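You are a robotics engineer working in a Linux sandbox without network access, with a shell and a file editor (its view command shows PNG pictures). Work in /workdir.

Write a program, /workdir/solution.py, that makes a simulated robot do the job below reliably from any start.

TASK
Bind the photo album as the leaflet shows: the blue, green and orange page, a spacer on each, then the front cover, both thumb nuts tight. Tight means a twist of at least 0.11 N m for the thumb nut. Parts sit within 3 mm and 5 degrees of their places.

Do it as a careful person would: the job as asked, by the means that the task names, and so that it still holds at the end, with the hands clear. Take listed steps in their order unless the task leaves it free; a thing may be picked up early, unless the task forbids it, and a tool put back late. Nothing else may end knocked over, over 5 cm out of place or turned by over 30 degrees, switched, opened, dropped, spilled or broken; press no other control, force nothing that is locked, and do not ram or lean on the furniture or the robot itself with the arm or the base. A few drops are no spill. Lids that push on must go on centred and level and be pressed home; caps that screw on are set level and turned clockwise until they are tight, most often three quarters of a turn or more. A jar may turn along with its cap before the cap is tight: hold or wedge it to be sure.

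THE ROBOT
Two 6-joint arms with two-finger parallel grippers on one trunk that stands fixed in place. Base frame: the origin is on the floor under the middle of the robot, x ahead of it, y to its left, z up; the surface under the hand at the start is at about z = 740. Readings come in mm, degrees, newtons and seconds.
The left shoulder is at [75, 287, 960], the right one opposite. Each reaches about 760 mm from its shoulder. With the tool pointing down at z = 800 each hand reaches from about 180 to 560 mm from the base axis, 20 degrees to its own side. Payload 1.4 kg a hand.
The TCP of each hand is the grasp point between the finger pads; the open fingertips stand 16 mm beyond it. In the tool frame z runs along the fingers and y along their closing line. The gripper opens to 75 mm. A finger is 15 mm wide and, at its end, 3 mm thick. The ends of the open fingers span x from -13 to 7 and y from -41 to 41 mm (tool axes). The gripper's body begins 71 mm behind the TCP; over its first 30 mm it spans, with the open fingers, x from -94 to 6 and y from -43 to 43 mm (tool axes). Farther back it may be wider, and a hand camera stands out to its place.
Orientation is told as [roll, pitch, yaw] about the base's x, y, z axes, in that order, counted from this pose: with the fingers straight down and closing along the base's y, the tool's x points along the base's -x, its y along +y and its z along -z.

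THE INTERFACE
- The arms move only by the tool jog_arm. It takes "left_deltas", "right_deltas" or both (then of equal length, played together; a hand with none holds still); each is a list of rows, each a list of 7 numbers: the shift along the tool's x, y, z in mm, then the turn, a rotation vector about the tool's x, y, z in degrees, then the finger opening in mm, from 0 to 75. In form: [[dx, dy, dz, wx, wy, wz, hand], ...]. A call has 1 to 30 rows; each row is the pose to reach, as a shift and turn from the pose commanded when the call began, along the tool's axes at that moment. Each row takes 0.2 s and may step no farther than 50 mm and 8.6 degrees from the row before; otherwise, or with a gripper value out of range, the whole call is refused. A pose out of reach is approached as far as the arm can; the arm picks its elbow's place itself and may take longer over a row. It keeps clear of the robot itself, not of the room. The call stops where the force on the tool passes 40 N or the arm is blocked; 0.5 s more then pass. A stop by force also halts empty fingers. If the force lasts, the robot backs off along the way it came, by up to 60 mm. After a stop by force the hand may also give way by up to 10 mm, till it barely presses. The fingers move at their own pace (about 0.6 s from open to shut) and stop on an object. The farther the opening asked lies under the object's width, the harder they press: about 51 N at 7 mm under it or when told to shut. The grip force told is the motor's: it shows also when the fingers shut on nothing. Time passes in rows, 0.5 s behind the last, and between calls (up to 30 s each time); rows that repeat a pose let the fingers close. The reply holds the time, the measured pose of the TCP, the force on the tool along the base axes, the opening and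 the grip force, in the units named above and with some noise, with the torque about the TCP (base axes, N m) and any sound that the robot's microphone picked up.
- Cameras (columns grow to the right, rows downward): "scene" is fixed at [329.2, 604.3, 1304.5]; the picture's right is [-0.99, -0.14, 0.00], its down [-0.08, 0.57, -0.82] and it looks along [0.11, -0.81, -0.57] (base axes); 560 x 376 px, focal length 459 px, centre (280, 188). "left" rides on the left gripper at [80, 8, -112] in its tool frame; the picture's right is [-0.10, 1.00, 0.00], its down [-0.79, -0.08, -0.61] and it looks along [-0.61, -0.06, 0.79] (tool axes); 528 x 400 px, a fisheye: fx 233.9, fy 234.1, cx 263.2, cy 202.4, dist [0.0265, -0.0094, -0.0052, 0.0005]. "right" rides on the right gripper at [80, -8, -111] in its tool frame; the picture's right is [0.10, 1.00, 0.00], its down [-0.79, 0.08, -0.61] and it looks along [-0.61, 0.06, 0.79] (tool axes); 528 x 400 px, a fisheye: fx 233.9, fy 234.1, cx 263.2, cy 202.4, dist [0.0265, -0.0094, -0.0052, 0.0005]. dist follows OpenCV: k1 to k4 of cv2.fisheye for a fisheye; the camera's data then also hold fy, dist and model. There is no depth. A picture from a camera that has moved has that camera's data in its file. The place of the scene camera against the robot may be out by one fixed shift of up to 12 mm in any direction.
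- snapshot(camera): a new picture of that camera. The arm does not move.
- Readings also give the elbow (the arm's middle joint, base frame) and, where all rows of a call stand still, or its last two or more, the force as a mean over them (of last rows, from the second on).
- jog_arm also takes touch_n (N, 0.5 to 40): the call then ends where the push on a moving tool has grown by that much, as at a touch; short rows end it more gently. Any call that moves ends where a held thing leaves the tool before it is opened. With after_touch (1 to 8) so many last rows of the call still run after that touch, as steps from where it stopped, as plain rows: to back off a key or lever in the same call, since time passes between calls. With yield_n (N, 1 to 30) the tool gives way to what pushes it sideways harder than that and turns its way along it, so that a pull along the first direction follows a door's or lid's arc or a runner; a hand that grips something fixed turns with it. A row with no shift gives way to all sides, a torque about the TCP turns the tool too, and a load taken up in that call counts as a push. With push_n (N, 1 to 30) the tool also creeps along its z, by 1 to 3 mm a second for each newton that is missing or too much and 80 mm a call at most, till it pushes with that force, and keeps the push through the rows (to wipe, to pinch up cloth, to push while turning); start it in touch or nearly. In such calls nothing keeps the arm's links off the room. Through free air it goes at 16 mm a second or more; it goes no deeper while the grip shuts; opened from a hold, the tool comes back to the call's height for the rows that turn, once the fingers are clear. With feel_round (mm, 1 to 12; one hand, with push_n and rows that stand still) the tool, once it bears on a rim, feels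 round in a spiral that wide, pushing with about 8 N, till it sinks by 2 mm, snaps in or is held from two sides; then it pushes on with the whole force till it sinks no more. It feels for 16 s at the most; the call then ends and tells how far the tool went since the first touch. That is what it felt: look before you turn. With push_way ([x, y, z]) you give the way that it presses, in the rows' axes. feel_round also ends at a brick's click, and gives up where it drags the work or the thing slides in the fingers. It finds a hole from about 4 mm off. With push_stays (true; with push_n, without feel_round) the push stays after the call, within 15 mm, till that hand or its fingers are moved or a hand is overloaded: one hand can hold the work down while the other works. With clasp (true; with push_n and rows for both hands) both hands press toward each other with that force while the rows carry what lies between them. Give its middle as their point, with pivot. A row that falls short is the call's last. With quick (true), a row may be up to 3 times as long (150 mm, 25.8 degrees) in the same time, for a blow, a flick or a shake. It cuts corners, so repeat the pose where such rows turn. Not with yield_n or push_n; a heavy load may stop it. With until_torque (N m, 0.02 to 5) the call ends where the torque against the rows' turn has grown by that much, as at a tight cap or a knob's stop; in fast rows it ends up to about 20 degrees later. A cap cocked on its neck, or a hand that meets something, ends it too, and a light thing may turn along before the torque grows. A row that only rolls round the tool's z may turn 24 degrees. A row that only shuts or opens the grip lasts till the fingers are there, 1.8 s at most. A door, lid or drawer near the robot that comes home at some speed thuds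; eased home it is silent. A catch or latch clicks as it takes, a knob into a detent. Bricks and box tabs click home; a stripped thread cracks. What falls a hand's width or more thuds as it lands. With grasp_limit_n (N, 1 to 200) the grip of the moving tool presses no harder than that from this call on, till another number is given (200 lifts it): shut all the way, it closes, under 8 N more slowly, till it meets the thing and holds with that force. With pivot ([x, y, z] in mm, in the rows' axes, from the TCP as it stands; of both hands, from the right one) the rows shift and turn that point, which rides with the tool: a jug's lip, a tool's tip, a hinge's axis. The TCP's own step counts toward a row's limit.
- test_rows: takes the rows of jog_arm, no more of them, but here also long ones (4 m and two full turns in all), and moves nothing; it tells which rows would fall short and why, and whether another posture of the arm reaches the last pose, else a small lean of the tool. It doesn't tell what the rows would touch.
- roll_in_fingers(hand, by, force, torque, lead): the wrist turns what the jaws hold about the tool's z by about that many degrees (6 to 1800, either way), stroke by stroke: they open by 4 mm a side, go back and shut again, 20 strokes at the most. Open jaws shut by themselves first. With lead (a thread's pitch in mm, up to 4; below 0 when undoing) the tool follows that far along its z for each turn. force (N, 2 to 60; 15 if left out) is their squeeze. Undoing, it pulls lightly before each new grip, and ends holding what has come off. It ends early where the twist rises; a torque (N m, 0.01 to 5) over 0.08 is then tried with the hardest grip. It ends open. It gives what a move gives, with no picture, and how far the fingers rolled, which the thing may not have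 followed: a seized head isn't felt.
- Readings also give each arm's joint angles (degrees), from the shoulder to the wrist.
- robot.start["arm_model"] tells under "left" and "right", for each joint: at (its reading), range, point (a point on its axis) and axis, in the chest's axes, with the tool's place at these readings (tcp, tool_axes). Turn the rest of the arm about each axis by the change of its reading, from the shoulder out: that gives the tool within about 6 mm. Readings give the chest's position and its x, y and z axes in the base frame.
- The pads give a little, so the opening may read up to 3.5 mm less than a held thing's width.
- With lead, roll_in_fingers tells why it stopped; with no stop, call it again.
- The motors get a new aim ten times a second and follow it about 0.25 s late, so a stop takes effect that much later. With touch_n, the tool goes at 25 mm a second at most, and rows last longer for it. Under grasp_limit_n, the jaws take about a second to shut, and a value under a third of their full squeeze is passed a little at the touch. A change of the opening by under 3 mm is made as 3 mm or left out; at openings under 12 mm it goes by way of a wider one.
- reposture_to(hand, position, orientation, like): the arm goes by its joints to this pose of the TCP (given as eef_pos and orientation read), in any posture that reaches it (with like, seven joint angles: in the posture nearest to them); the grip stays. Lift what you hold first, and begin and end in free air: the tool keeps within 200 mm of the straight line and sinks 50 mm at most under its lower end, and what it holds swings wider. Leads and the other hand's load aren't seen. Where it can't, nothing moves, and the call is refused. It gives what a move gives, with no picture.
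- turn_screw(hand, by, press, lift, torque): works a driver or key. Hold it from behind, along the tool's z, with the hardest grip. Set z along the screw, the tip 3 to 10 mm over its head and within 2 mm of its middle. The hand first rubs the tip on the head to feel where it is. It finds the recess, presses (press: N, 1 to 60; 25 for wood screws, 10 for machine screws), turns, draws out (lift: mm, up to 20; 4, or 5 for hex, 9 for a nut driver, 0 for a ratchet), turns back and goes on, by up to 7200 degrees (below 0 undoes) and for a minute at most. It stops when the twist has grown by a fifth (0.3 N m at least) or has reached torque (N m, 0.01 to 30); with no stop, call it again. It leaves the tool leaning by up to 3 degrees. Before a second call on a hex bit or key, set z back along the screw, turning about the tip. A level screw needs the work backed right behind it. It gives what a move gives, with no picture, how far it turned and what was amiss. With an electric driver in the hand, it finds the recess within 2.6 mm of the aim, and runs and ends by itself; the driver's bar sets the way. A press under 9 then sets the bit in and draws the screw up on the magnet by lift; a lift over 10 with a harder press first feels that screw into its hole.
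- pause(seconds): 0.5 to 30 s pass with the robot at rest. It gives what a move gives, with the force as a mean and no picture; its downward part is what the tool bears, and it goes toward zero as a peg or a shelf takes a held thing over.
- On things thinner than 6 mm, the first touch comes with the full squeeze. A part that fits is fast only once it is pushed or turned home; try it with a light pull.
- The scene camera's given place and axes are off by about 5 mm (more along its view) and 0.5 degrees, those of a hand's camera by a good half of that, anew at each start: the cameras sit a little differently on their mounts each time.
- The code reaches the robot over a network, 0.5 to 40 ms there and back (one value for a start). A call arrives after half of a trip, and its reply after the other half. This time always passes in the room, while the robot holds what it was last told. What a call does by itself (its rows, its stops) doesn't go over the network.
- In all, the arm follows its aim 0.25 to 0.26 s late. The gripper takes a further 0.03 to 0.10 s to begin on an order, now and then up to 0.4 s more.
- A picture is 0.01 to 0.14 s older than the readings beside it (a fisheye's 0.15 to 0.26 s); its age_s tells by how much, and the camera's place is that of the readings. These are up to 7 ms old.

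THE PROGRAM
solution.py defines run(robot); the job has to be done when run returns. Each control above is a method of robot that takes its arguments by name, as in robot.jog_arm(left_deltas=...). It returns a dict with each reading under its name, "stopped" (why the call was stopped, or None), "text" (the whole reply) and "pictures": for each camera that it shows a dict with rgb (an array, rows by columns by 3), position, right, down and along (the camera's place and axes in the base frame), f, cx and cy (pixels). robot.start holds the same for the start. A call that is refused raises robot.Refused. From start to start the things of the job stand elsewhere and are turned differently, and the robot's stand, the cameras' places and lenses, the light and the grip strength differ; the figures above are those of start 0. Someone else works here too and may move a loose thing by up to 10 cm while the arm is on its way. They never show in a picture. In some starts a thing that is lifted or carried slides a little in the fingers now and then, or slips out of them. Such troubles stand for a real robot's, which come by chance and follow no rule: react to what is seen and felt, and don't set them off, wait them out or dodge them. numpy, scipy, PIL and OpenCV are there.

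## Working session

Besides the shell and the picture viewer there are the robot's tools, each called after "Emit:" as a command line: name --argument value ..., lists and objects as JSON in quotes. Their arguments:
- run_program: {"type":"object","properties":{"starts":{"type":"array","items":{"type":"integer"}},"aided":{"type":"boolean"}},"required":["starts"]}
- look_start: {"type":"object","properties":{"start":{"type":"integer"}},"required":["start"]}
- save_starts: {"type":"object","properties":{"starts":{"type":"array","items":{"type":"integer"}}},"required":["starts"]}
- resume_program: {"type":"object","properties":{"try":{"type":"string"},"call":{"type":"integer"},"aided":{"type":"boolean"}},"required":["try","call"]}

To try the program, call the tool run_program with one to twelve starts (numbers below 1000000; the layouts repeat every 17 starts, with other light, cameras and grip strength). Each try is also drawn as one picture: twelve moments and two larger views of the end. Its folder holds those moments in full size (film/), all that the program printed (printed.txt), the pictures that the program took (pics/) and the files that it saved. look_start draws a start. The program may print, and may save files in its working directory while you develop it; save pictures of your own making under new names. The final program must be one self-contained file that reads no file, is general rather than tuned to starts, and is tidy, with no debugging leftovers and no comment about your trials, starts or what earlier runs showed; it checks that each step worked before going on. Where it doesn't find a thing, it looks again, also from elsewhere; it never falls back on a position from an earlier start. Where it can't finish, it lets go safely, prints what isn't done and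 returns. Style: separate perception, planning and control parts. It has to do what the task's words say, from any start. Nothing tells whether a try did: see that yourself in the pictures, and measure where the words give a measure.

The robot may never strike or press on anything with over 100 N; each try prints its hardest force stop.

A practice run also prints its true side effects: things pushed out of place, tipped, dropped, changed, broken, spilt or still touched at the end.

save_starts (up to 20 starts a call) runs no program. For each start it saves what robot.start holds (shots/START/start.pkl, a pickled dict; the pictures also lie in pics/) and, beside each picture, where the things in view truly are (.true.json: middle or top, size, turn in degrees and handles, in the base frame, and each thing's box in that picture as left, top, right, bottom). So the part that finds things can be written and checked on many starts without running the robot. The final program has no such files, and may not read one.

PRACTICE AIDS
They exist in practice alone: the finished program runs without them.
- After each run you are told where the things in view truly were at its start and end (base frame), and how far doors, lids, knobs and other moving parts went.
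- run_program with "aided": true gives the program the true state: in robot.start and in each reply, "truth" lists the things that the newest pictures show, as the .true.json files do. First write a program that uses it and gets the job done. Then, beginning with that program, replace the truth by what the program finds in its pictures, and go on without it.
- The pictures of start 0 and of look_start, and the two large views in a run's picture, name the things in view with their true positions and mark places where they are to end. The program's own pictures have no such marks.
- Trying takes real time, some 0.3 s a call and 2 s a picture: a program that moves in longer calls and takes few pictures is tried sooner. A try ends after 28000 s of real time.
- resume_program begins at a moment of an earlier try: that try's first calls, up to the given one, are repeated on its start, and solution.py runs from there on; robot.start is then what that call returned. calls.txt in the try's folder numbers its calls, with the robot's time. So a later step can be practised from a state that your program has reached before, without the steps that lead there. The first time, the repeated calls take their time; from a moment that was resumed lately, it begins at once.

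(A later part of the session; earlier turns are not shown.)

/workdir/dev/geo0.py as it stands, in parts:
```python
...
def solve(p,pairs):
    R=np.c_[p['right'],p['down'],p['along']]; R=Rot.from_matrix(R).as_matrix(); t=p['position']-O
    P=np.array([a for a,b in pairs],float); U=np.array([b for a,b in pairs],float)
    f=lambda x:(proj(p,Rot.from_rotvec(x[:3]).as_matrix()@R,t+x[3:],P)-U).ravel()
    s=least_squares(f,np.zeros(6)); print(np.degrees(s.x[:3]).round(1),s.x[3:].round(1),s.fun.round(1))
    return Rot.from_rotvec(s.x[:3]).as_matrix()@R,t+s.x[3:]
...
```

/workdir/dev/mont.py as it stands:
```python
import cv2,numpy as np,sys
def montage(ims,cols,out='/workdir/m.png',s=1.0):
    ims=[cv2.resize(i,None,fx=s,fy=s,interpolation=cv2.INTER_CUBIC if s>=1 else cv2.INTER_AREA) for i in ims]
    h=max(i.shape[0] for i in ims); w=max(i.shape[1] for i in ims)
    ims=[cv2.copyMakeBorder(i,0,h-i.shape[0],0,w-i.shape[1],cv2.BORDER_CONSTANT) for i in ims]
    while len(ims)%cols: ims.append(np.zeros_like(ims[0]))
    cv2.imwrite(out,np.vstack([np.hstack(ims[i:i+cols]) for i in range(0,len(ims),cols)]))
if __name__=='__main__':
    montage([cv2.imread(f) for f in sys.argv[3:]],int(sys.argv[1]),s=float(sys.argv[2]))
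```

View /workdir/m.png

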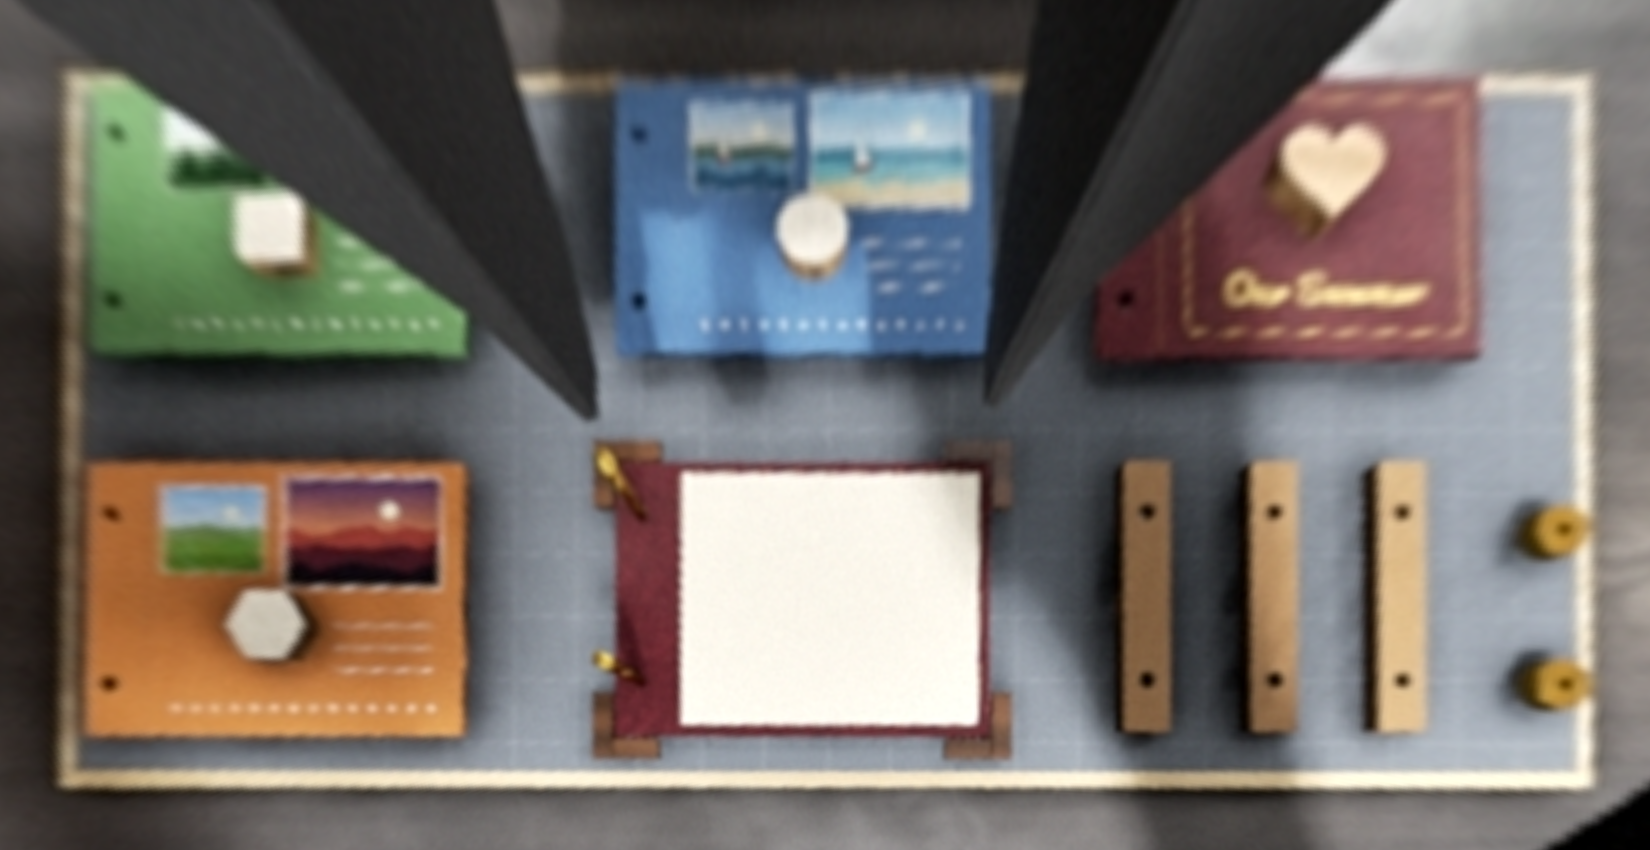

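```bash
cd /workdir; cat > dev/p1_geom.py <<'E'
import numpy as np
import cv2
from scipy.spatial.transform import Rotation


# ======================================================================
# Geometry helpers (poses are 4 x 4 matrices, mm and degrees)
# ======================================================================

def pose_of(rotation=np.eye(3), position=(0.0, 0.0, 0.0)):
    pose = np.eye(4)
    pose[:3, :3], pose[:3, 3] = rotation, position
    return pose


def turn(rotvec):
    return Rotation.from_rotvec(np.array(rotvec, float), degrees=True).as_matrix()


def rotvec_of(rotation):
    return Rotation.from_matrix(rotation[:3, :3]).as_rotvec(degrees=True)


def flat_pose(x, y, z, yaw=0.0):
    return pose_of(turn([0, 0, yaw]), (x, y, z))


def inverse(pose):
    return pose_of(pose[:3, :3].T, -pose[:3, :3].T @ pose[:3, 3])


def apply(pose, points):
    return np.asarray(points, float) @ pose[:3, :3].T + pose[:3, 3]


def nudged(pose, step):
    """The pose shifted by step[:3] and turned about its own origin by step[3:] (outer axes)."""
    return pose_of(turn(step[3:]) @ pose[:3, :3], pose[:3, 3] + step[:3])


def difference(pose, origin):
    """The step for which nudged(origin, step) is pose."""
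    return np.r_[pose[:3, 3] - origin[:3, 3], rotvec_of(pose[:3, :3] @ origin[:3, :3].T)]


def shifted(pose, x=0.0, y=0.0, z=0.0):
    return pose_of(pose[:3, :3], pose[:3, 3] + (x, y, z))


def yaw_of(pose):
    return np.degrees(np.arctan2(pose[1, 0], pose[0, 0]))


def tilt_of(pose):
    return np.degrees(np.arccos(min(1.0, abs(pose[2, 2]))))


def wrap(angle, period=360.0):
    return (angle + period / 2) % period - period / 2


TOOL_DOWN = np.diag([-1.0, 1.0, -1.0])


def tool_rotation(roll, pitch, yaw):
    return Rotation.from_euler('xyz', [roll, pitch, yaw], degrees=True).as_matrix() @ TOOL_DOWN


E
cat > dev/p2_model.py <<'E'
# ======================================================================
# The kit: shapes and colours. A part's frame lies in the middle of its
# underside, x away from the robot and y towards the bound edge.
# ======================================================================

MAT_Z = 749.0
PEDESTAL_Z = 756.0
POST_X = 33.0
POST_TOP = 52.0

MAT, RIM, TABLE = (110, 120, 140), (220, 195, 150), (85, 83, 83)
MAROON, CREAM, WOOD = (115, 35, 45), (245, 242, 228), (195, 155, 105)
BLOCK, BRASS, GOLD = (120, 82, 60), (175, 125, 30), (220, 185, 100)
KNOB, WHITE, DARK = (220, 210, 198), (235, 232, 228), (22, 18, 18)
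BLUE, GREEN, ORANGE = (58, 112, 178), (78, 145, 70), (205, 120, 48)


def rectangle(x, y, size_x, size_y):
    return np.array([(-1, -1), (1, -1), (1, 1), (-1, 1)]) * (size_x / 2, size_y / 2) + (x, y)


def circle(x, y, radius, corners=24, phase=0.0):
    angle = np.radians(phase) + np.arange(corners) * 2 * np.pi / corners
    return np.c_[x + radius * np.cos(angle), y + radius * np.sin(angle)]


def rounded_square(x, y, side, radius):
    arc = circle(0, 0, radius)
    signs = [(1, 1), (-1, 1), (-1, -1), (1, -1)]
    return np.vstack([np.roll(arc, -6 * k, 0)[:7] + np.multiply(s, side / 2 - radius) + (x, y)
                      for k, s in enumerate(signs)])


def heart(x, y, width):
    t = np.linspace(0, 2 * np.pi, 40, endpoint=False)
    up = 13 * np.cos(t) - 5 * np.cos(2 * t) - 2 * np.cos(3 * t) - np.cos(4 * t)
    return np.c_[up, 16 * np.sin(t) ** 3] * width / 32 + (x, y)


def along_outline(outline, spacing, offset):
    """Points along a closed outline, about `spacing` apart, with their directions."""
    points, directions = [], []
    for a, b in zip(outline, np.roll(outline, -1, 0)):
        length = np.linalg.norm(b - a)
        count = max(1, round(length / spacing))
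        points.append(a + np.outer((np.arange(count) + offset) / count, b - a))
        directions.append(np.tile((b - a) / length, (count, 1)))
    return np.vstack(points), np.vstack(directions)


class Shape:
    """A solid as a pile of flat coloured faces, with sample points on the edges worth tracking."""

    def __init__(self):
        self.faces, self.colours, self.tags = [], [], []
        self.points, self.tangents = np.zeros((0, 3)), np.zeros((0, 3))
        self.face_of, self.fine = np.zeros(0, int), np.zeros(0, bool)

    def face(self, outline, z, colour, spacing=None, fine=False, tag=None):
        corners = along_outline(outline, 8.0, 0.0)[0]
        if spacing:
            points, tangents = along_outline(outline, spacing, 0.5)
            every = max(1, round(spacing / np.linalg.norm(np.diff(points, axis=0), axis=1).mean()))
            points, tangents = points[::every], tangents[::every]
            count = len(points)
            self.points = np.vstack([self.points, np.c_[points, np.full(count, z)]])
            self.tangents = np.vstack([self.tangents, np.c_[tangents, np.zeros(count)]])
            self.face_of = np.r_[self.face_of, np.full(count, len(self.faces))]
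            self.fine = np.r_[self.fine, np.full(count, fine)]
        self.faces.append(np.c_[corners, np.full(len(corners), z)])
        self.colours.append(colour)
        self.tags.append(tag)

    def prism(self, outline, foot, top, colour, side=None, spacing=None, fine=False, tag=None):
        side = np.multiply(colour, 0.55) if side is None else side
        for z in np.linspace(foot, top, int(np.ceil((top - foot) / 1.5)), endpoint=False):
            self.face(outline, z, side)
        self.face(outline, top, colour, spacing, fine, tag)


def board_shape():
    shape = Shape()
    shape.prism(rectangle(0, 0, 290, 620), -9, -1, RIM, spacing=6, tag='slab')
    shape.face(rectangle(0, 0, 278, 608), 0, MAT, spacing=6, tag='mat')
    for sx in (-1, 1):
        for sy in (-1, 1):
            corner = np.array([(37.5, 75.5), (55.5, 75.5), (55.5, 57.5), (63.5, 57.5), (63.5, 83.5), (37.5, 83.5)])
            shape.prism(corner * (sx, sy) + (-70, 10), 0, 3, BLOCK, spacing=4, fine=True, tag=f'block{sx}{sy}')
    return shape


def back_shape():
    shape = Shape()
    shape.prism(rectangle(0, 0, 110, 150), 0, 3, MAROON, spacing=4, tag='plate')
    shape.face(rectangle(0, -10, 102, 120), 3.2, CREAM, spacing=4, tag='sheet')
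    for x in (-POST_X, POST_X):
        shape.prism(circle(x, 64, 2.5, 12), 3, POST_TOP, BRASS, side=BRASS)
    return shape


def page_shape(colour, knob):
    shape = Shape()
    shape.prism(rectangle(0, 0, 106, 146), 0, 3, colour, spacing=4, tag='plate')
    for x in (-POST_X, POST_X):
        shape.face(circle(x, 64, 3.0), 3.02, DARK, spacing=1.5, fine=True, tag=f'hole{x}')
    for k in range(12):
        shape.face(circle(-42, 37 - 9 * k, 1.5, 12), 3.02, WHITE, spacing=2.3, fine=True, tag='dot')
    shape.prism(knob, 3, 12, KNOB, side=(140, 105, 70), spacing=3, tag='knob')
    return shape


def front_shape():
    shape = Shape()
    shape.prism(rectangle(0, 0, 110, 150), 0, 3, MAROON, spacing=4, tag='plate')
    for x in (-POST_X, POST_X):
        shape.face(circle(x, 64, 3.0), 3.02, DARK, spacing=1.5, fine=True, tag=f'hole{x}')
    shape.prism(heart(12, -10, 38), 3, 15, (225, 190, 145), side=(130, 90, 50), spacing=3, tag='knob')
    return shape


def spacer_shape():
    shape = Shape()
    shape.prism(rectangle(0, 0, 106, 18), 0, 9, WOOD, side=(90, 65, 40), spacing=3, tag='plate')
    for x in (-POST_X, POST_X):
        shape.face(circle(x, 0, 3.0), 9.02, DARK, spacing=1.5, fine=True, tag=f'hole{x}')
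    return shape


def nut_shape():
    shape = Shape()
    shape.prism(circle(0, 0, 10), 0, 12, BRASS, side=(110, 75, 15), spacing=2.5, tag='plate')
    shape.face(circle(0, 0, 2.5), 12.02, DARK, spacing=1.3, fine=True, tag='hole')
    return shape


SHAPES = {
    'board': board_shape(), 'back': back_shape(), 'front': front_shape(),
    'blue': page_shape(BLUE, circle(-8, 0, 14)),
    'green': page_shape(GREEN, rounded_square(-8, 0, 26, 4)),
    'orange': page_shape(ORANGE, circle(-8, 0, 16, 6, 30)),
    'spacer': spacer_shape(), 'nut': nut_shape(),
}

# Where the kit is laid out on the board, in the board's frame.
KIT = {
    'board': (0, 0, 0), 'back': (-70, 10, 0), 'blue': (78, 10, 7), 'green': (78, 215, 7), 'orange': (-72, 215, 7),
    'front': (78, -180, 7), 'spacer1': (-70, -125, 0), 'spacer2': (-70, -175, 0), 'spacer3': (-70, -225, 0),
    'nut1': (-105, -285, 0), 'nut2': (-45, -285, 0),
}


def kind_of(name):
    return name.rstrip('123')


E
cat > dev/p3_vision.py <<'E'
# ======================================================================
# Perception: pictures, drawing the model, and fitting it to edges
# ======================================================================

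class Picture:
    """A camera picture with its lens; `hidden` marks the pixels that tell nothing of the room."""

    def __init__(self, data):
        self.rgb = np.asarray(data['rgb'], np.float32)
        self.focal = np.array([data['f'], data.get('fy', data['f'])])
        self.centre = np.array([data['cx'], data['cy']])
        self.fisheye = data.get('model') == 'fisheye'
        self.dist = np.array(data.get('dist', np.zeros(4)))
        axes = np.c_[data['right'], data['down'], data['along']]
        self.told_pose = pose_of(Rotation.from_matrix(axes).as_matrix(), data['position'])
        self.height, self.width = self.rgb.shape[:2]
        self.hidden = np.zeros((self.height, self.width), np.uint8)
        if self.fisheye:
            rows, columns = np.mgrid[:self.height, :self.width]
            self.hidden[np.hypot(columns - self.centre[0], rows - self.centre[1]) > 1.09 * self.focal[0]] = 1

    def project(self, points):
        """Pixels of points given in the camera's frame."""
        radius = np.hypot(points[..., 0], points[..., 1]) + 1e-9
        angle = np.arctan2(radius, points[..., 2])
        if self.fisheye:
            square = np.minimum(angle, 1.4) ** 2
            spread = angle * (1 + square * np.polyval(self.dist[::-1], square))
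        else:
            spread = np.tan(np.minimum(angle, 1.4))
        return points[..., :2] * (spread / radius)[..., None] * self.focal + self.centre

    def shows(self, pixels):
        column, row = np.round(pixels[..., 0]).astype(int), np.round(pixels[..., 1]).astype(int)
        inside = (column > 0) & (row > 0) & (column < self.width - 1) & (row < self.height - 1)
        return inside & (self.hidden[row.clip(0, self.height - 1), column.clip(0, self.width - 1)] == 0)


def sample(image, pixels):
    pixels = pixels.astype(np.float32)
    return cv2.remap(image, pixels[..., 0], pixels[..., 1], cv2.INTER_LINEAR, borderMode=cv2.BORDER_REPLICATE)


class Drawing:
    """What the camera should see of the parts at the given poses."""
    SCALE = 3

    def __init__(self, picture, camera, poses):
        self.first_face, colours, faces = {}, [TABLE], []
        for name, pose in poses.items():
            shape = SHAPES[kind_of(name)]
            self.first_face[name] = len(colours)
            pixels = picture.project(apply(inverse(camera) @ pose, np.vstack(shape.faces)))
            pixels = np.round(((pixels + 0.5) * self.SCALE - 0.5) * 16).astype(np.int32)
            outlines = np.split(pixels, np.cumsum([len(f) for f in shape.faces])[:-1])
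            faces += [(pose[2, 3] + face[0, 2], len(colours) + k, outline)
                      for k, (face, outline) in enumerate(zip(shape.faces, outlines))]
            colours += shape.colours
        self.ids = np.zeros((picture.height * self.SCALE, picture.width * self.SCALE), np.uint16)
        for _, number, outline in sorted(faces, key=lambda face: face[:2]):
            cv2.fillPoly(self.ids, [outline], number, shift=4)
        self.rgb = cv2.resize(np.array(colours, np.uint8).take(self.ids, 0), (picture.width, picture.height),
                              interpolation=cv2.INTER_AREA).astype(np.float32)

    def id_at(self, pixels):
        column, row = np.round((pixels + 0.5) * self.SCALE - 0.5).astype(int).T
        return self.ids[row.clip(0, self.ids.shape[0] - 1), column.clip(0, self.ids.shape[1] - 1)]


class Edges:
    """The visible edge samples of the model, each with its likeness to the picture along its normal."""

    def __init__(self, picture, camera, poses, tracked, reach, blur):
        drawing = Drawing(picture, camera, poses)
        step = 0.5 if blur < 0.5 else blur * 0.6
        half = 7 if blur < 0.5 else 5
        found = [self.visible(picture, camera, poses[name], name, drawing, half * step, blur) for name in tracked]
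        self.names = list(tracked)
        self.owner = np.concatenate([np.full(len(f[0]), k) for k, f in enumerate(found)]).astype(int)
        self.index, self.points, self.pixels, self.normals = (np.concatenate(c) for c in zip(*found))
        count = int(np.ceil(reach / step))
        self.shifts = np.arange(-count, count + 1) * step
        self.likeness = np.zeros((len(self.owner), len(self.shifts)))
        if len(self.owner):
            drawn = cv2.GaussianBlur(drawing.rgb, (0, 0), np.hypot(blur, 1.0))
            seen = cv2.GaussianBlur(picture.rgb, (0, 0), blur) if blur >= 0.5 else picture.rgb
            self.compare(picture, drawn, seen, step, half, count)

    @staticmethod
    def visible(picture, camera, pose, name, drawing, margin, blur):
        shape = SHAPES[kind_of(name)]
        to_camera = inverse(camera) @ pose
        pixels = picture.project(apply(to_camera, shape.points))
        tangents = picture.project(apply(to_camera, shape.points + 0.1 * shape.tangents)) - pixels
        normals = tangents[:, ::-1] * (1, -1) / np.linalg.norm(tangents, axis=1, keepdims=True)
        face = shape.face_of + drawing.first_face[name]
        keep = (drawing.id_at(pixels + 0.5 * normals) == face) | (drawing.id_at(pixels - 0.5 * normals) == face)
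        keep &= picture.shows(pixels + margin * normals) & picture.shows(pixels - margin * normals)
        if blur > 1.2:
            keep &= ~shape.fine
        return np.flatnonzero(keep), shape.points[keep], pixels[keep], normals[keep]

    def profiles(self, image, offsets):
        line = self.pixels[:, None] + offsets[None, :, None] * self.normals[:, None]
        sideways = (self.normals[:, ::-1] * (1, -1))[:, None]
        return sum(sample(image, line + k * sideways) for k in (-0.8, 0, 0.8)) / 3

    def compare(self, picture, drawn, seen, step, half, count):
        window = np.cos(np.arange(-half, half + 1) / (half + 1) * np.pi / 2).astype(np.float32)
        window /= window.sum()
        expected = self.profiles(drawn, np.arange(-half, half + 1) * step).transpose(0, 2, 1)
        expected = expected - (expected @ window)[..., None]
        self.contrast = np.sqrt(((expected ** 2) @ window).mean(1)) + 1e-3
        strip = self.profiles(seen, np.arange(-half - count, half + count + 1) * step)
        strip = np.lib.stride_tricks.sliding_window_view(strip, 2 * half + 1, axis=1)
        variance = ((strip ** 2) @ window - (strip @ window) ** 2).mean(2)
        product = np.einsum('nscw,ncw->ns', strip, expected * window) / 3
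        floor = 4.0 + (0.15 * self.contrast[:, None]) ** 2
        self.likeness = product / self.contrast[:, None] / np.sqrt(np.maximum(variance, 0) + floor)
        self.likeness *= picture.shows(self.pixels[:, None] + self.shifts[None, :, None] * self.normals[:, None])
        self.likeness[self.contrast < 4.0] = 0

    def peaks(self):
        """Per sample, the shifts at which the likeness peaks and their worth (zero elsewhere)."""
        before, here, after = self.likeness[:, :-2], self.likeness[:, 1:-1], self.likeness[:, 2:]
        is_peak = (here > before) & (here >= after) & (here > 0.45) & (before != 0) & (after != 0)
        bend = np.where(is_peak, before - 2 * here + after, -1)
        shift = self.shifts[1:-1] + 0.5 * (before - after) / bend * (self.shifts[1] - self.shifts[0])
        return np.where(is_peak, shift, 0), np.where(is_peak, here, 0) ** 3


class Fit:
    """Moves the camera and the parts until their drawn edges lie on those of the picture.

    `spread` gives, for 'camera' and for each part that may move, the six standard deviations
    (mm, degrees) of its starting pose."""
    COARSE = ((26, 3.0), (12, 1.8), (6, 1.0), (3, 0), (2.5, 0))
    MEDIUM = ((10, 1.5), (5, 0.8), (2.5, 0), (2.5, 0))
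    FINE = ((4, 0.6), (2.5, 0))
    EDGE_NOISE = 1.0

    def __init__(self, picture, camera, poses, spread, levels, tracked=None):
        self.picture, self.spread = picture, spread
        self.poses = dict(poses, camera=camera)
        self.start = dict(self.poses)
        tracked = list(poses) if tracked is None else tracked
        for reach, blur in levels:
            parts = {name: self.poses[name] for name in poses}
            self.edges = Edges(picture, self.poses['camera'], parts, tracked, reach, blur)
            self.settle(reach, max(0.6, 0.7 * blur))
        self.camera = self.poses.pop('camera')

    def offsets(self, world):
        pixels = self.picture.project(apply(inverse(self.poses['camera']), world))
        return ((pixels - self.edges.pixels) * self.edges.normals).sum(1)

    def settle(self, reach, tolerance):
        edges, free = self.edges, list(self.spread)
        shift, worth = edges.peaks()
        rows = np.arange(len(shift))
        prior = np.concatenate([np.maximum(self.spread[name], 1e-4) for name in free]) ** -2.0
        for width in np.r_[np.geomspace(max(reach * 0.6, tolerance), tolerance, 6), tolerance]:
            world = np.zeros_like(edges.points)
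            for k, name in enumerate(edges.names):
                world[edges.owner == k] = apply(self.poses[name], edges.points[edges.owner == k])
            now = self.offsets(world)
            gradient = np.stack([(self.offsets(world + 0.01 * axis) - now) / 0.01 for axis in np.eye(3)], 1)
            jacobian = np.zeros((len(now), 6 * len(free)))
            for k, name in enumerate(free):
                lever = np.radians(np.cross(world - self.poses[name][:3, 3], gradient))
                if name == 'camera':
                    jacobian[:, 6 * k:6 * k + 6] = -np.c_[gradient, lever]
                elif name in edges.names:
                    own = edges.owner == edges.names.index(name)
                    jacobian[own, 6 * k:6 * k + 6] = np.c_[gradient, lever][own]
            weights = worth / (1 + ((shift - now[:, None]) / width) ** 2) ** 2
            best = weights.argmax(1)
            self.miss = np.where(worth[rows, best] > 0, shift[rows, best] - now, 99.0)
            self.weight = weights[rows, best] / max(self.EDGE_NOISE, width) ** 2
            away = np.concatenate([difference(self.poses[name], self.start[name]) for name in free])
            self.information = jacobian.T @ (jacobian * self.weight[:, None]) + np.diag(prior)
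            step = np.linalg.solve(self.information, jacobian.T @ (self.weight * self.miss) - prior * away)
            for k, name in enumerate(free):
                self.poses[name] = nudged(self.poses[name], step[6 * k:6 * k + 6])

    def support(self, name=None):
        """How many edge samples (of one part, or of all) lie on an edge of the picture, and their share."""
        own = self.edges.contrast >= 4.0 if len(self.miss) else np.zeros(0, bool)
        if name is not None:
            own = own & (self.edges.owner == self.edges.names.index(name))
        count = int((np.abs(self.miss[own]) < 1.0).sum())
        return count, count / max(1, own.sum())


E
cat > dev/load.py <<'E'
import glob,sys,types
sys.path.insert(0,'/workdir/dev')
src=''.join(open(f).read() for f in sorted(glob.glob('/workdir/dev/p[0-9]_*.py')))
open('/workdir/dev/lib.py','w').write(src)
from lib import *
from mont import montage
import pickle,time
np.set_printoptions(precision=2,suppress=True,linewidth=170)
def overlay(fit,s=2):
    im=cv2.resize(fit.picture.rgb[...,::-1].astype(np.uint8),None,fx=s,fy=s,interpolation=cv2.INTER_CUBIC)
    h=cv2.resize(fit.picture.hidden,None,fx=s,fy=s,interpolation=cv2.INTER_NEAREST)
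    cs,_=cv2.findContours(h,cv2.RETR_LIST,cv2.CHAIN_APPROX_NONE); cv2.drawContours(im,cs,-1,(255,255,0),1)
    for u,m in zip(fit.edges.pixels,fit.miss):
        c=(0,255,0) if abs(m)<0.5 else (0,255,255) if abs(m)<1 else (0,0,255)
        cv2.circle(im,tuple(np.round(((u+.5)*s-.5)*16).astype(int)),16,c,-1,cv2.LINE_AA,4)
    return im
E
cat > dev/t1.py <<'E'
from load import *
L=pickle.load(open('/workdir/runs/003_start0/log.pkl','rb'))
B=flat_pose(484,-80,749)
poses={n:B@flat_pose(*v) for n,v in KIT.items()}
ims=[]
for tag,c,p,r in L:
    pic=Picture(p)
    cv2.fillPoly(pic.hidden,[np.array([(100,275),(200,160),(212,160),(212,275),(318,280),(318,165),(330,165),(425,275),(528,400),(0,400)])],1)
    t=time.time()
    f=Fit(pic,pic.told_pose,poses,{'camera':np.r_[15,15,15,4,4,4.]},((40,4.),)+Fit.COARSE)
    print(tag,difference(f.camera,pic.told_pose),f.support(),round(time.time()-t,2))
    ims.append(overlay(f,1))
montage(ims[:5]+ims[7:],4,s=0.9)
E
python3 dev/t1.py
```

```text
back900 [ 5.37 -1.45 -0.24 -1.5  -0.72  1.21] (1439, np.float64(0.7829162132752993)) 0.22
back830 [ 5.99 -1.36  0.79 -0.98 -0.43  1.16] (1156, np.float64(0.7816091954022989)) 0.18
posts825 [ 7.03 -0.89 -2.75 -1.67 -0.83  1.17] (943, np.float64(0.6980014803849001)) 0.17
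spacers800 [ 4.45  1.79  0.33 -1.23 -0.09  1.45] (843, np.float64(0.7513368983957219)) 0.16
nuts785 [ 5.29  3.02  2.47 -1.1   0.23  1.33] (756, np.float64(0.76751269035533)) 0.15
nuts785_20 [ 5.58  1.32  1.75 -1.06  0.29  1.45] (713, np.float64(0.7320328542094456)) 0.15
nuts785_0 [ 5.6   1.1   1.53 -0.99  0.25  1.38] (740, np.float64(0.7566462167689162)) 0.15
front810 [ 4.45 -1.18  2.32 -1.19  0.45  0.91] (389, np.float64(0.6184419713831478)) 0.14
blue810 [ 7.99 -3.6   4.59 -1.3   0.93  0.75] (281, np.float64(0.40028490028490027)) 0.14
orange800 [ 3.64  3.2   0.51  1.54 -0.62 -2.11] (736, np.float64(0.647887323943662)) 0.15
orange800_90 [ 6.24 -2.98  1.11  1.38 -0.1  -1.18] (332, np.float64(0.5570469798657718)) 0.13
green_90 [ 2.77 -3.18 -2.63  1.66  0.23 -2.13] (400, np.float64(0.5847953216374269)) 0.15
green [ 3.93  4.72 -4.72  1.74 -0.33 -2.47] (285, np.float64(0.4418604651162791)) 0.14
back_90 [ 5.4  -2.9   1.    1.85 -0.96 -1.69] (575, np.float64(0.688622754491018)) 0.15
```

View /workdir/m.png

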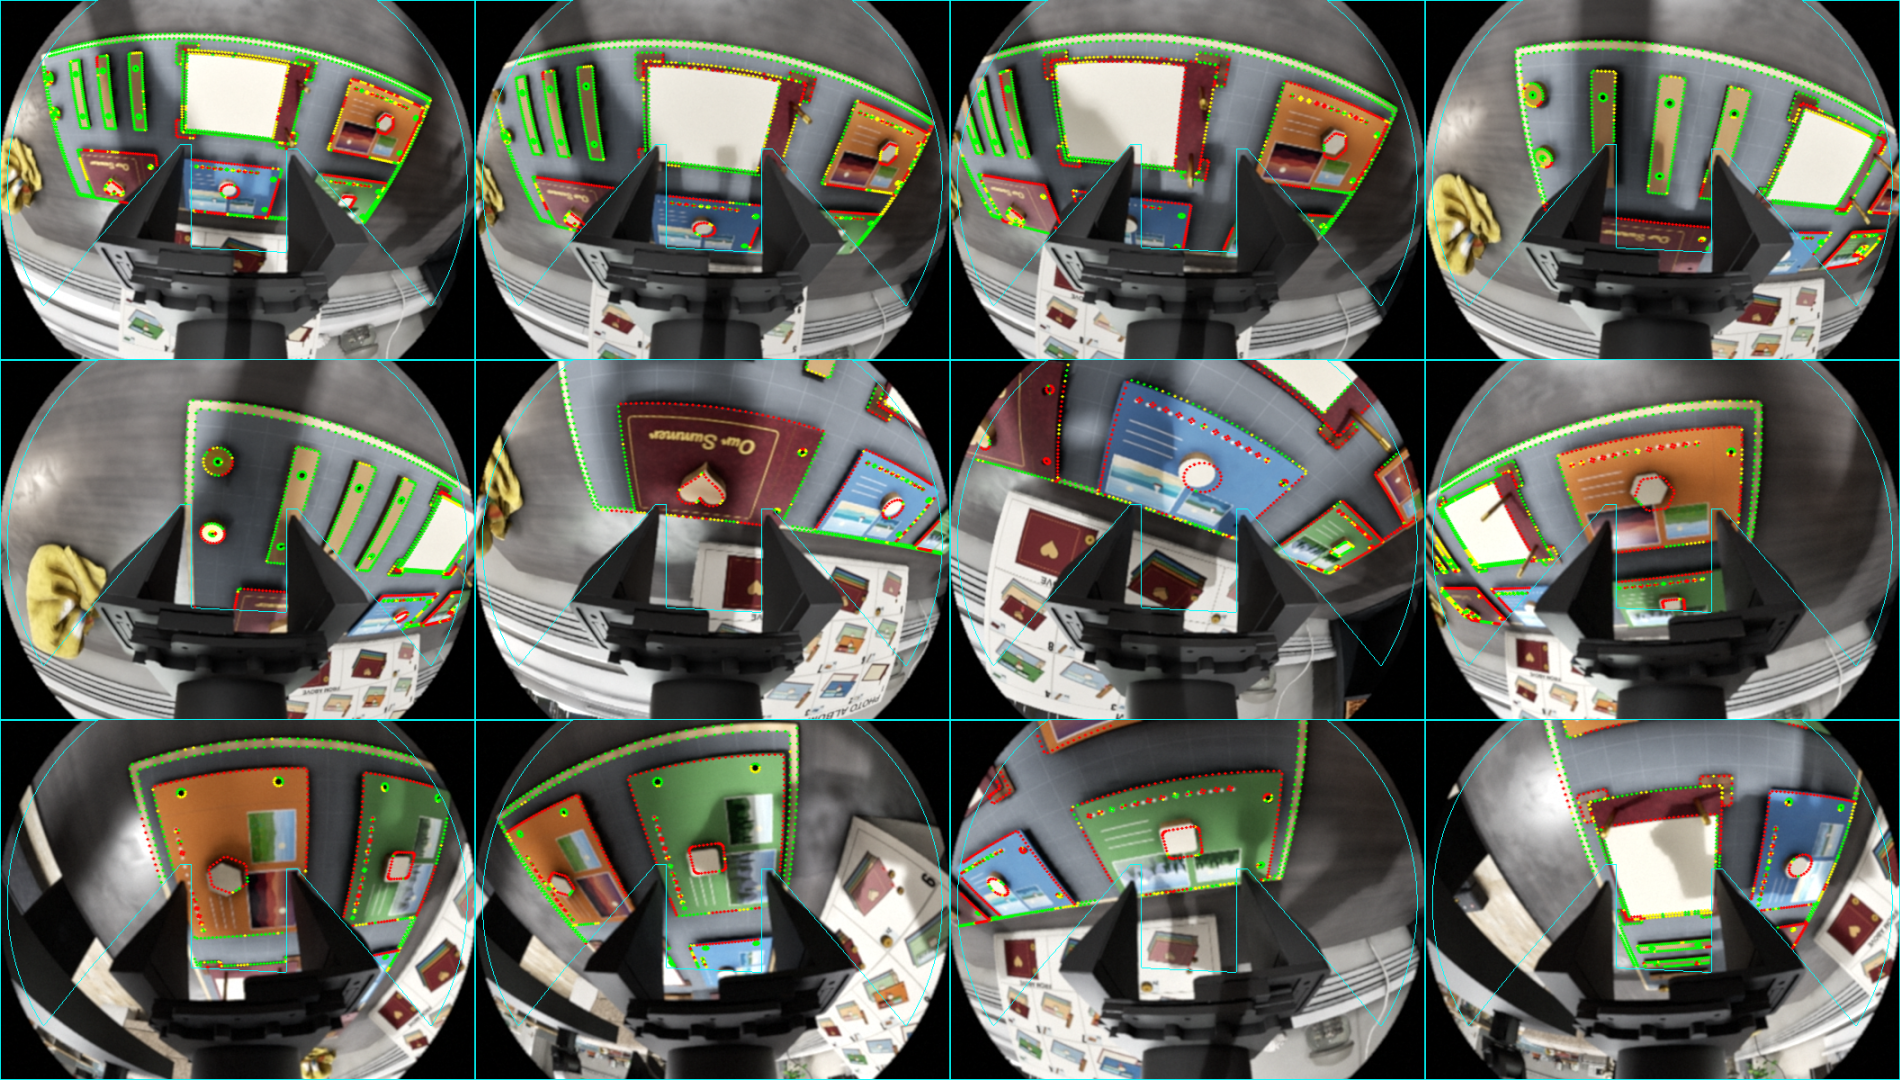

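```bash
cd /workdir; cat > dev/explore1.py <<'E'
import pickle
LOG=[]
def run(robot):
    st={'r':robot.start}
    O=[np.array(t['centre']) for t in robot.start['truth'] if t['name']=='back cover'][0]*(1,1,0)
    LOG.append(('start',None,O,{k:v for k,v in robot.start.items() if k!='pictures'}))
    def pose(h):
        r=st['r']; return np.array(r[h+'_eef_pos']),tool_rotation(*r[h+'_orientation'])
    def go(h,p,o,op=75):
        p0,Ra=pose(h); Rb=tool_rotation(*o)
        d=Ra.T@(np.array(p,float)+O-p0); w=rotvec_of(Ra.T@Rb)
        n=int(max(1,np.ceil(np.linalg.norm(d)/30),np.ceil(np.linalg.norm(w)/7)))
        rows=[[*(d*k/n),*(w*k/n),op] for k in range(1,n+1)]
        rows+=[rows[-1]]*2
        r=robot.jog_arm(**{h+'_deltas':[[float(x) for x in q] for q in rows]}); st['r']=r
        if r['stopped']: print(h,p,o,r['stopped'])
    def see(h,p,o,tag,op=75):
        go(h,p,o,op)
        r=robot.snapshot(camera=h)
        LOG.append((tag,h,dict(r['pictures'][h]),{k:v for k,v in st['r'].items() if k!='pictures'}))
    go('left',[0,330,950],[0,0,0])
    go('right',[0,-100,900],[0,0,0])
    for op in (75,40,20,0): see('right',[-45,0,815],[0,0,0],f'fing{op}',op)
    go('right',[0,0,860],[0,0,0])
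    see('right',[40,0,840],[0,0,0],'back')
    go('right',[60,62,860],[0,-45,0])
    see('right',[62,62,812],[0,-45,0],'postside')
    see('right',[40,62,840],[0,-20,0],'posts')
    go('right',[40,0,860],[0,-20,0])
    see('right',[160,0,805],[0,-10,0],'blue')
    see('right',[150,0,805],[0,0,60],'blue')
    see('right',[160,-190,805],[0,0,0],'front')
    see('right',[148,-190,805],[0,0,-70],'front')
    see('right',[148,-160,805],[0,0,80],'front')
    see('right',[20,-185,795],[0,0,0],'spacers')
    see('right',[0,-250,795],[0,0,-80],'nuts')
    see('right',[0,-290,795],[0,0,0],'nuts')
    go('right',[60,-290,820],[0,-45,0])
    see('right',[62,-290,785],[0,-45,0],'nutside')
    go('right',[0,-300,900],[0,0,0])
    go('left',[0,205,900],[0,0,0])
    see('left',[20,205,805],[0,0,0],'orange')
    see('left',[0,205,805],[0,0,-90],'orange')
    see('left',[0,225,805],[0,0,70],'orange')
    see('left',[160,205,805],[0,0,0],'green')
    see('left',[148,205,805],[0,0,-90],'green')
    see('left',[148,0,805],[0,-10,-80],'blue')
    go('left',[148,0,860],[0,0,-80])
    see('left',[0,0,840],[0,0,-90],'back')
    go('left',[0,-30,860],[0,-45,-90])
    see('left',[0,-35,815],[0,-45,-90],'postside')
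    go('left',[0,0,870],[0,0,0])
    for op in (75,40,20,0): see('left',[-45,0,815],[0,0,0],f'fing{op}',op)
    pickle.dump(LOG,open('log.pkl','wb'))
E
cat dev/p1_geom.py dev/explore1.py > solution.py
```

```text
(no output)
```

Emit:
run_program --starts '[2,19,36,53]' --aided true

```text
start 2: the program ran to its end; ended at 89 s after 67 calls; force stops 0; side effects: none; picture: runs/004_start2/film.png
truly, at the start (base frame, mm): album page middle [462.0, -20.0, 762.0], turned -90.0 degrees; album spacer middle [314.0, -155.0, 753.0], turned -90.0 degrees; album page middle [462.0, 185.0, 762.0], turned -90.0 degrees; album spacer middle [314.0, -205.0, 753.0], turned -90.0 degrees; album page middle [312.0, 185.0, 762.0], turned -90.0 degrees; album spacer middle [314.0, -255.0, 753.0], turned -90.0 degrees; front cover middle [462.0, -210.0, 763.0], turned -90.0 degrees; thumb nut middle [279.0, -315.0, 755.0], turned -90.0 degrees; thumb nut middle [339.0, -315.0, 755.0], turned -90.0 degrees; back cover middle [314.0, -20.0, 775.0], turned -90.0 degrees; photo album project board middle [384.0, -30.0, 748.0], turned -90.0 degrees; photo album leaflet middle [669.0, -125.0, 873.0], turned -90.0 degrees; yellow rainbow t-shirt middle [494.0, -549.0, 773.0], its own corners (two of the hem, then the upper outer ends) [[428.0, -552.0, 741.0], [484.0, -554.0, 741.0], [522.0, -647.0, 741.0], [436.0, -471.0, 746.0]], the middle of its top edge [577.0, -555.0, 742.0], 20% lying open
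truly, at the end (base frame, mm): album page middle [462.0, -20.0, 762.0], turned -90.0 degrees; album spacer middle [314.0, -155.0, 753.0], turned -90.0 degrees; album page middle [462.0, 185.0, 762.0], turned -90.0 degrees; album spacer middle [314.0, -205.0, 753.0], turned -90.0 degrees; album page middle [312.0, 185.0, 762.0], turned -90.0 degrees; album spacer middle [314.0, -255.0, 753.0], turned -90.0 degrees; front cover middle [462.0, -210.0, 763.0], turned -90.0 degrees; thumb nut middle [279.0, -315.0, 755.0], turned -90.0 degrees; thumb nut middle [339.0, -315.0, 755.0], turned -90.0 degrees; back cover middle [314.0, -20.0, 775.0], turned -90.0 degrees; photo album project board middle [384.0, -30.0, 748.0], turned -90.0 degrees; yellow rainbow t-shirt middle [494.0, -549.0, 773.0], its own corners (two of the hem, then the upper outer ends) [[428.0, -552.0, 741.0], [484.0, -554.0, 741.0], [522.0, -647.0, 741.0], [436.0, -471.0, 746.0]], the middle of its top edge [577.0, -555.0, 742.0], 20% lying open; photo album leaflet middle [669.0, -125.0, 873.0], turned -90.0 degrees

start 19: the program ran to its end; ended at 87 s after 67 calls; force stops 0; side effects: none; picture: runs/004_start19/film.png
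truly, at the start (base frame, mm): album page middle [462.0, -20.0, 762.0], turned -90.0 degrees; album spacer middle [314.0, -155.0, 753.0], turned -90.0 degrees; album page middle [462.0, 185.0, 762.0], turned -90.0 degrees; album spacer middle [314.0, -205.0, 753.0], turned -90.0 degrees; album page middle [312.0, 185.0, 762.0], turned -90.0 degrees; album spacer middle [314.0, -255.0, 753.0], turned -90.0 degrees; front cover middle [462.0, -210.0, 763.0], turned -90.0 degrees; thumb nut middle [279.0, -315.0, 755.0], turned -90.0 degrees; thumb nut middle [339.0, -315.0, 755.0], turned -90.0 degrees; back cover middle [314.0, -20.0, 775.0], turned -90.0 degrees; photo album project board middle [384.0, -30.0, 748.0], turned -90.0 degrees; photo album leaflet middle [669.0, -125.0, 873.0], turned -90.0 degrees
truly, at the end (base frame, mm): album page middle [462.0, -20.0, 762.0], turned -90.0 degrees; album spacer middle [314.0, -155.0, 753.0], turned -90.0 degrees; album page middle [462.0, 185.0, 762.0], turned -90.0 degrees; album spacer middle [314.0, -205.0, 753.0], turned -90.0 degrees; album page middle [312.0, 185.0, 762.0], turned -90.0 degrees; album spacer middle [314.0, -255.0, 753.0], turned -90.0 degrees; front cover middle [462.0, -210.0, 763.0], turned -90.0 degrees; thumb nut middle [279.0, -315.0, 755.0], turned -90.0 degrees; thumb nut middle [339.0, -315.0, 755.0], turned -90.0 degrees; back cover middle [314.0, -20.0, 775.0], turned -90.0 degrees; photo album project board middle [384.0, -30.0, 748.0], turned -90.0 degrees; yellow rainbow t-shirt middle [494.0, -549.0, 773.0], its own corners (two of the hem, then the upper outer ends) [[428.0, -552.0, 741.0], [484.0, -554.0, 741.0], [522.0, -647.0, 741.0], [436.0, -471.0, 746.0]], the middle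 of its top edge [577.0, -555.0, 742.0], 20% lying open; photo album leaflet middle [669.0, -125.0, 873.0], turned -90.0 degrees

start 36: the program ran to its end; ended at 89 s after 67 calls; force stops 0; side effects: none; picture: runs/004_start36/film.png
truly, at the start (base frame, mm): album page middle [462.0, -20.0, 762.0], turned -90.0 degrees; album spacer middle [314.0, -155.0, 753.0], turned -90.0 degrees; album page middle [462.0, 185.0, 762.0], turned -90.0 degrees; album spacer middle [314.0, -205.0, 753.0], turned -90.0 degrees; album page middle [312.0, 185.0, 762.0], turned -90.0 degrees; album spacer middle [314.0, -255.0, 753.0], turned -90.0 degrees; front cover middle [462.0, -210.0, 763.0], turned -90.0 degrees; thumb nut middle [279.0, -315.0, 755.0], turned -90.0 degrees; thumb nut middle [339.0, -315.0, 755.0], turned -90.0 degrees; back cover middle [314.0, -20.0, 775.0], turned -90.0 degrees; photo album project board middle [384.0, -30.0, 748.0], turned -90.0 degrees; photo album leaflet middle [669.0, -125.0, 873.0], turned -90.0 degrees; yellow rainbow t-shirt middle [494.0, -549.0, 773.0], its own corners (two of the hem, then the upper outer ends) [[428.0, -552.0, 741.0], [484.0, -554.0, 741.0], [522.0, -647.0, 741.0], [436.0, -471.0, 746.0]], the middle of its top edge [577.0, -555.0, 742.0], 20% lying open
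truly, at the end (base frame, mm): album page middle [462.0, -20.0, 762.0], turned -90.0 degrees; album spacer middle [314.0, -155.0, 753.0], turned -90.0 degrees; album page middle [462.0, 185.0, 762.0], turned -90.0 degrees; album spacer middle [314.0, -205.0, 753.0], turned -90.0 degrees; album page middle [312.0, 185.0, 762.0], turned -90.0 degrees; album spacer middle [314.0, -255.0, 753.0], turned -90.0 degrees; front cover middle [462.0, -210.0, 763.0], turned -90.0 degrees; thumb nut middle [279.0, -315.0, 755.0], turned -90.0 degrees; thumb nut middle [339.0, -315.0, 755.0], turned -90.0 degrees; back cover middle [314.0, -20.0, 775.0], turned -90.0 degrees; photo album project board middle [384.0, -30.0, 748.0], turned -90.0 degrees; yellow rainbow t-shirt middle [494.0, -549.0, 773.0], its own corners (two of the hem, then the upper outer ends) [[428.0, -552.0, 741.0], [484.0, -554.0, 741.0], [522.0, -647.0, 741.0], [436.0, -471.0, 746.0]], the middle of its top edge [577.0, -555.0, 742.0], 20% lying open; photo album leaflet middle [669.0, -125.0, 873.0], turned -90.0 degrees

start 53: the program ran to its end; ended at 90 s after 67 calls; force stops 0; side effects: none; picture: runs/004_start53/film.png
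truly, at the start (base frame, mm): album page middle [462.0, -20.0, 762.0], turned -90.0 degrees; album spacer middle [314.0, -155.0, 753.0], turned -90.0 degrees; album page middle [462.0, 185.0, 762.0], turned -90.0 degrees; album spacer middle [314.0, -205.0, 753.0], turned -90.0 degrees; album page middle [312.0, 185.0, 762.0], turned -90.0 degrees; album spacer middle [314.0, -255.0, 753.0], turned -90.0 degrees; front cover middle [462.0, -210.0, 763.0], turned -90.0 degrees; thumb nut middle [279.0, -315.0, 755.0], turned -90.0 degrees; thumb nut middle [339.0, -315.0, 755.0], turned -90.0 degrees; back cover middle [314.0, -20.0, 775.0], turned -90.0 degrees; photo album project board middle [384.0, -30.0, 748.0], turned -90.0 degrees; photo album leaflet middle [669.0, -125.0, 873.0], turned -90.0 degrees
truly, at the end (base frame, mm): album page middle [462.0, -20.0, 762.0], turned -90.0 degrees; album spacer middle [314.0, -155.0, 753.0], turned -90.0 degrees; album page middle [462.0, 185.0, 762.0], turned -90.0 degrees; album spacer middle [314.0, -205.0, 753.0], turned -90.0 degrees; album page middle [312.0, 185.0, 762.0], turned -90.0 degrees; album spacer middle [314.0, -255.0, 753.0], turned -90.0 degrees; front cover middle [462.0, -210.0, 763.0], turned -90.0 degrees; thumb nut middle [279.0, -315.0, 755.0], turned -90.0 degrees; thumb nut middle [339.0, -315.0, 755.0], turned -90.0 degrees; back cover middle [314.0, -20.0, 775.0], turned -90.0 degrees; photo album project board middle [384.0, -30.0, 748.0], turned -90.0 degrees; yellow rainbow t-shirt middle [494.0, -549.0, 773.0], its own corners (two of the hem, then the upper outer ends) [[428.0, -552.0, 741.0], [484.0, -554.0, 741.0], [522.0, -647.0, 741.0], [436.0, -471.0, 746.0]], the middle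 of its top edge [577.0, -555.0, 742.0], 20% lying open; photo album leaflet middle [669.0, -125.0, 873.0], turned -90.0 degrees
```

```bash
cd /workdir; cat > dev/t2.py <<'E'
from load import *
ims=[]
for s in (2,19,36,53):
    L=pickle.load(open(f'/workdir/runs/004_start{s}/log.pkl','rb'))
    print(L[1][2]['f'],L[1][2]['cx'],L[1][2]['cy'],L[1][2]['dist'])
    ims+=[p['rgb'][...,::-1] for tag,c,p,r in L if tag in('postside','nutside')]
montage(ims,3,s=1.0)
E
python3 dev/t2.py
```

```text
233.9 263.2 202.4 [ 0.03 -0.01 -0.01  0.  ]
233.9 263.2 202.4 [ 0.03 -0.01 -0.01  0.  ]
233.9 263.2 202.4 [ 0.03 -0.01 -0.01  0.  ]
233.9 263.2 202.4 [ 0.03 -0.01 -0.01  0.  ]
```

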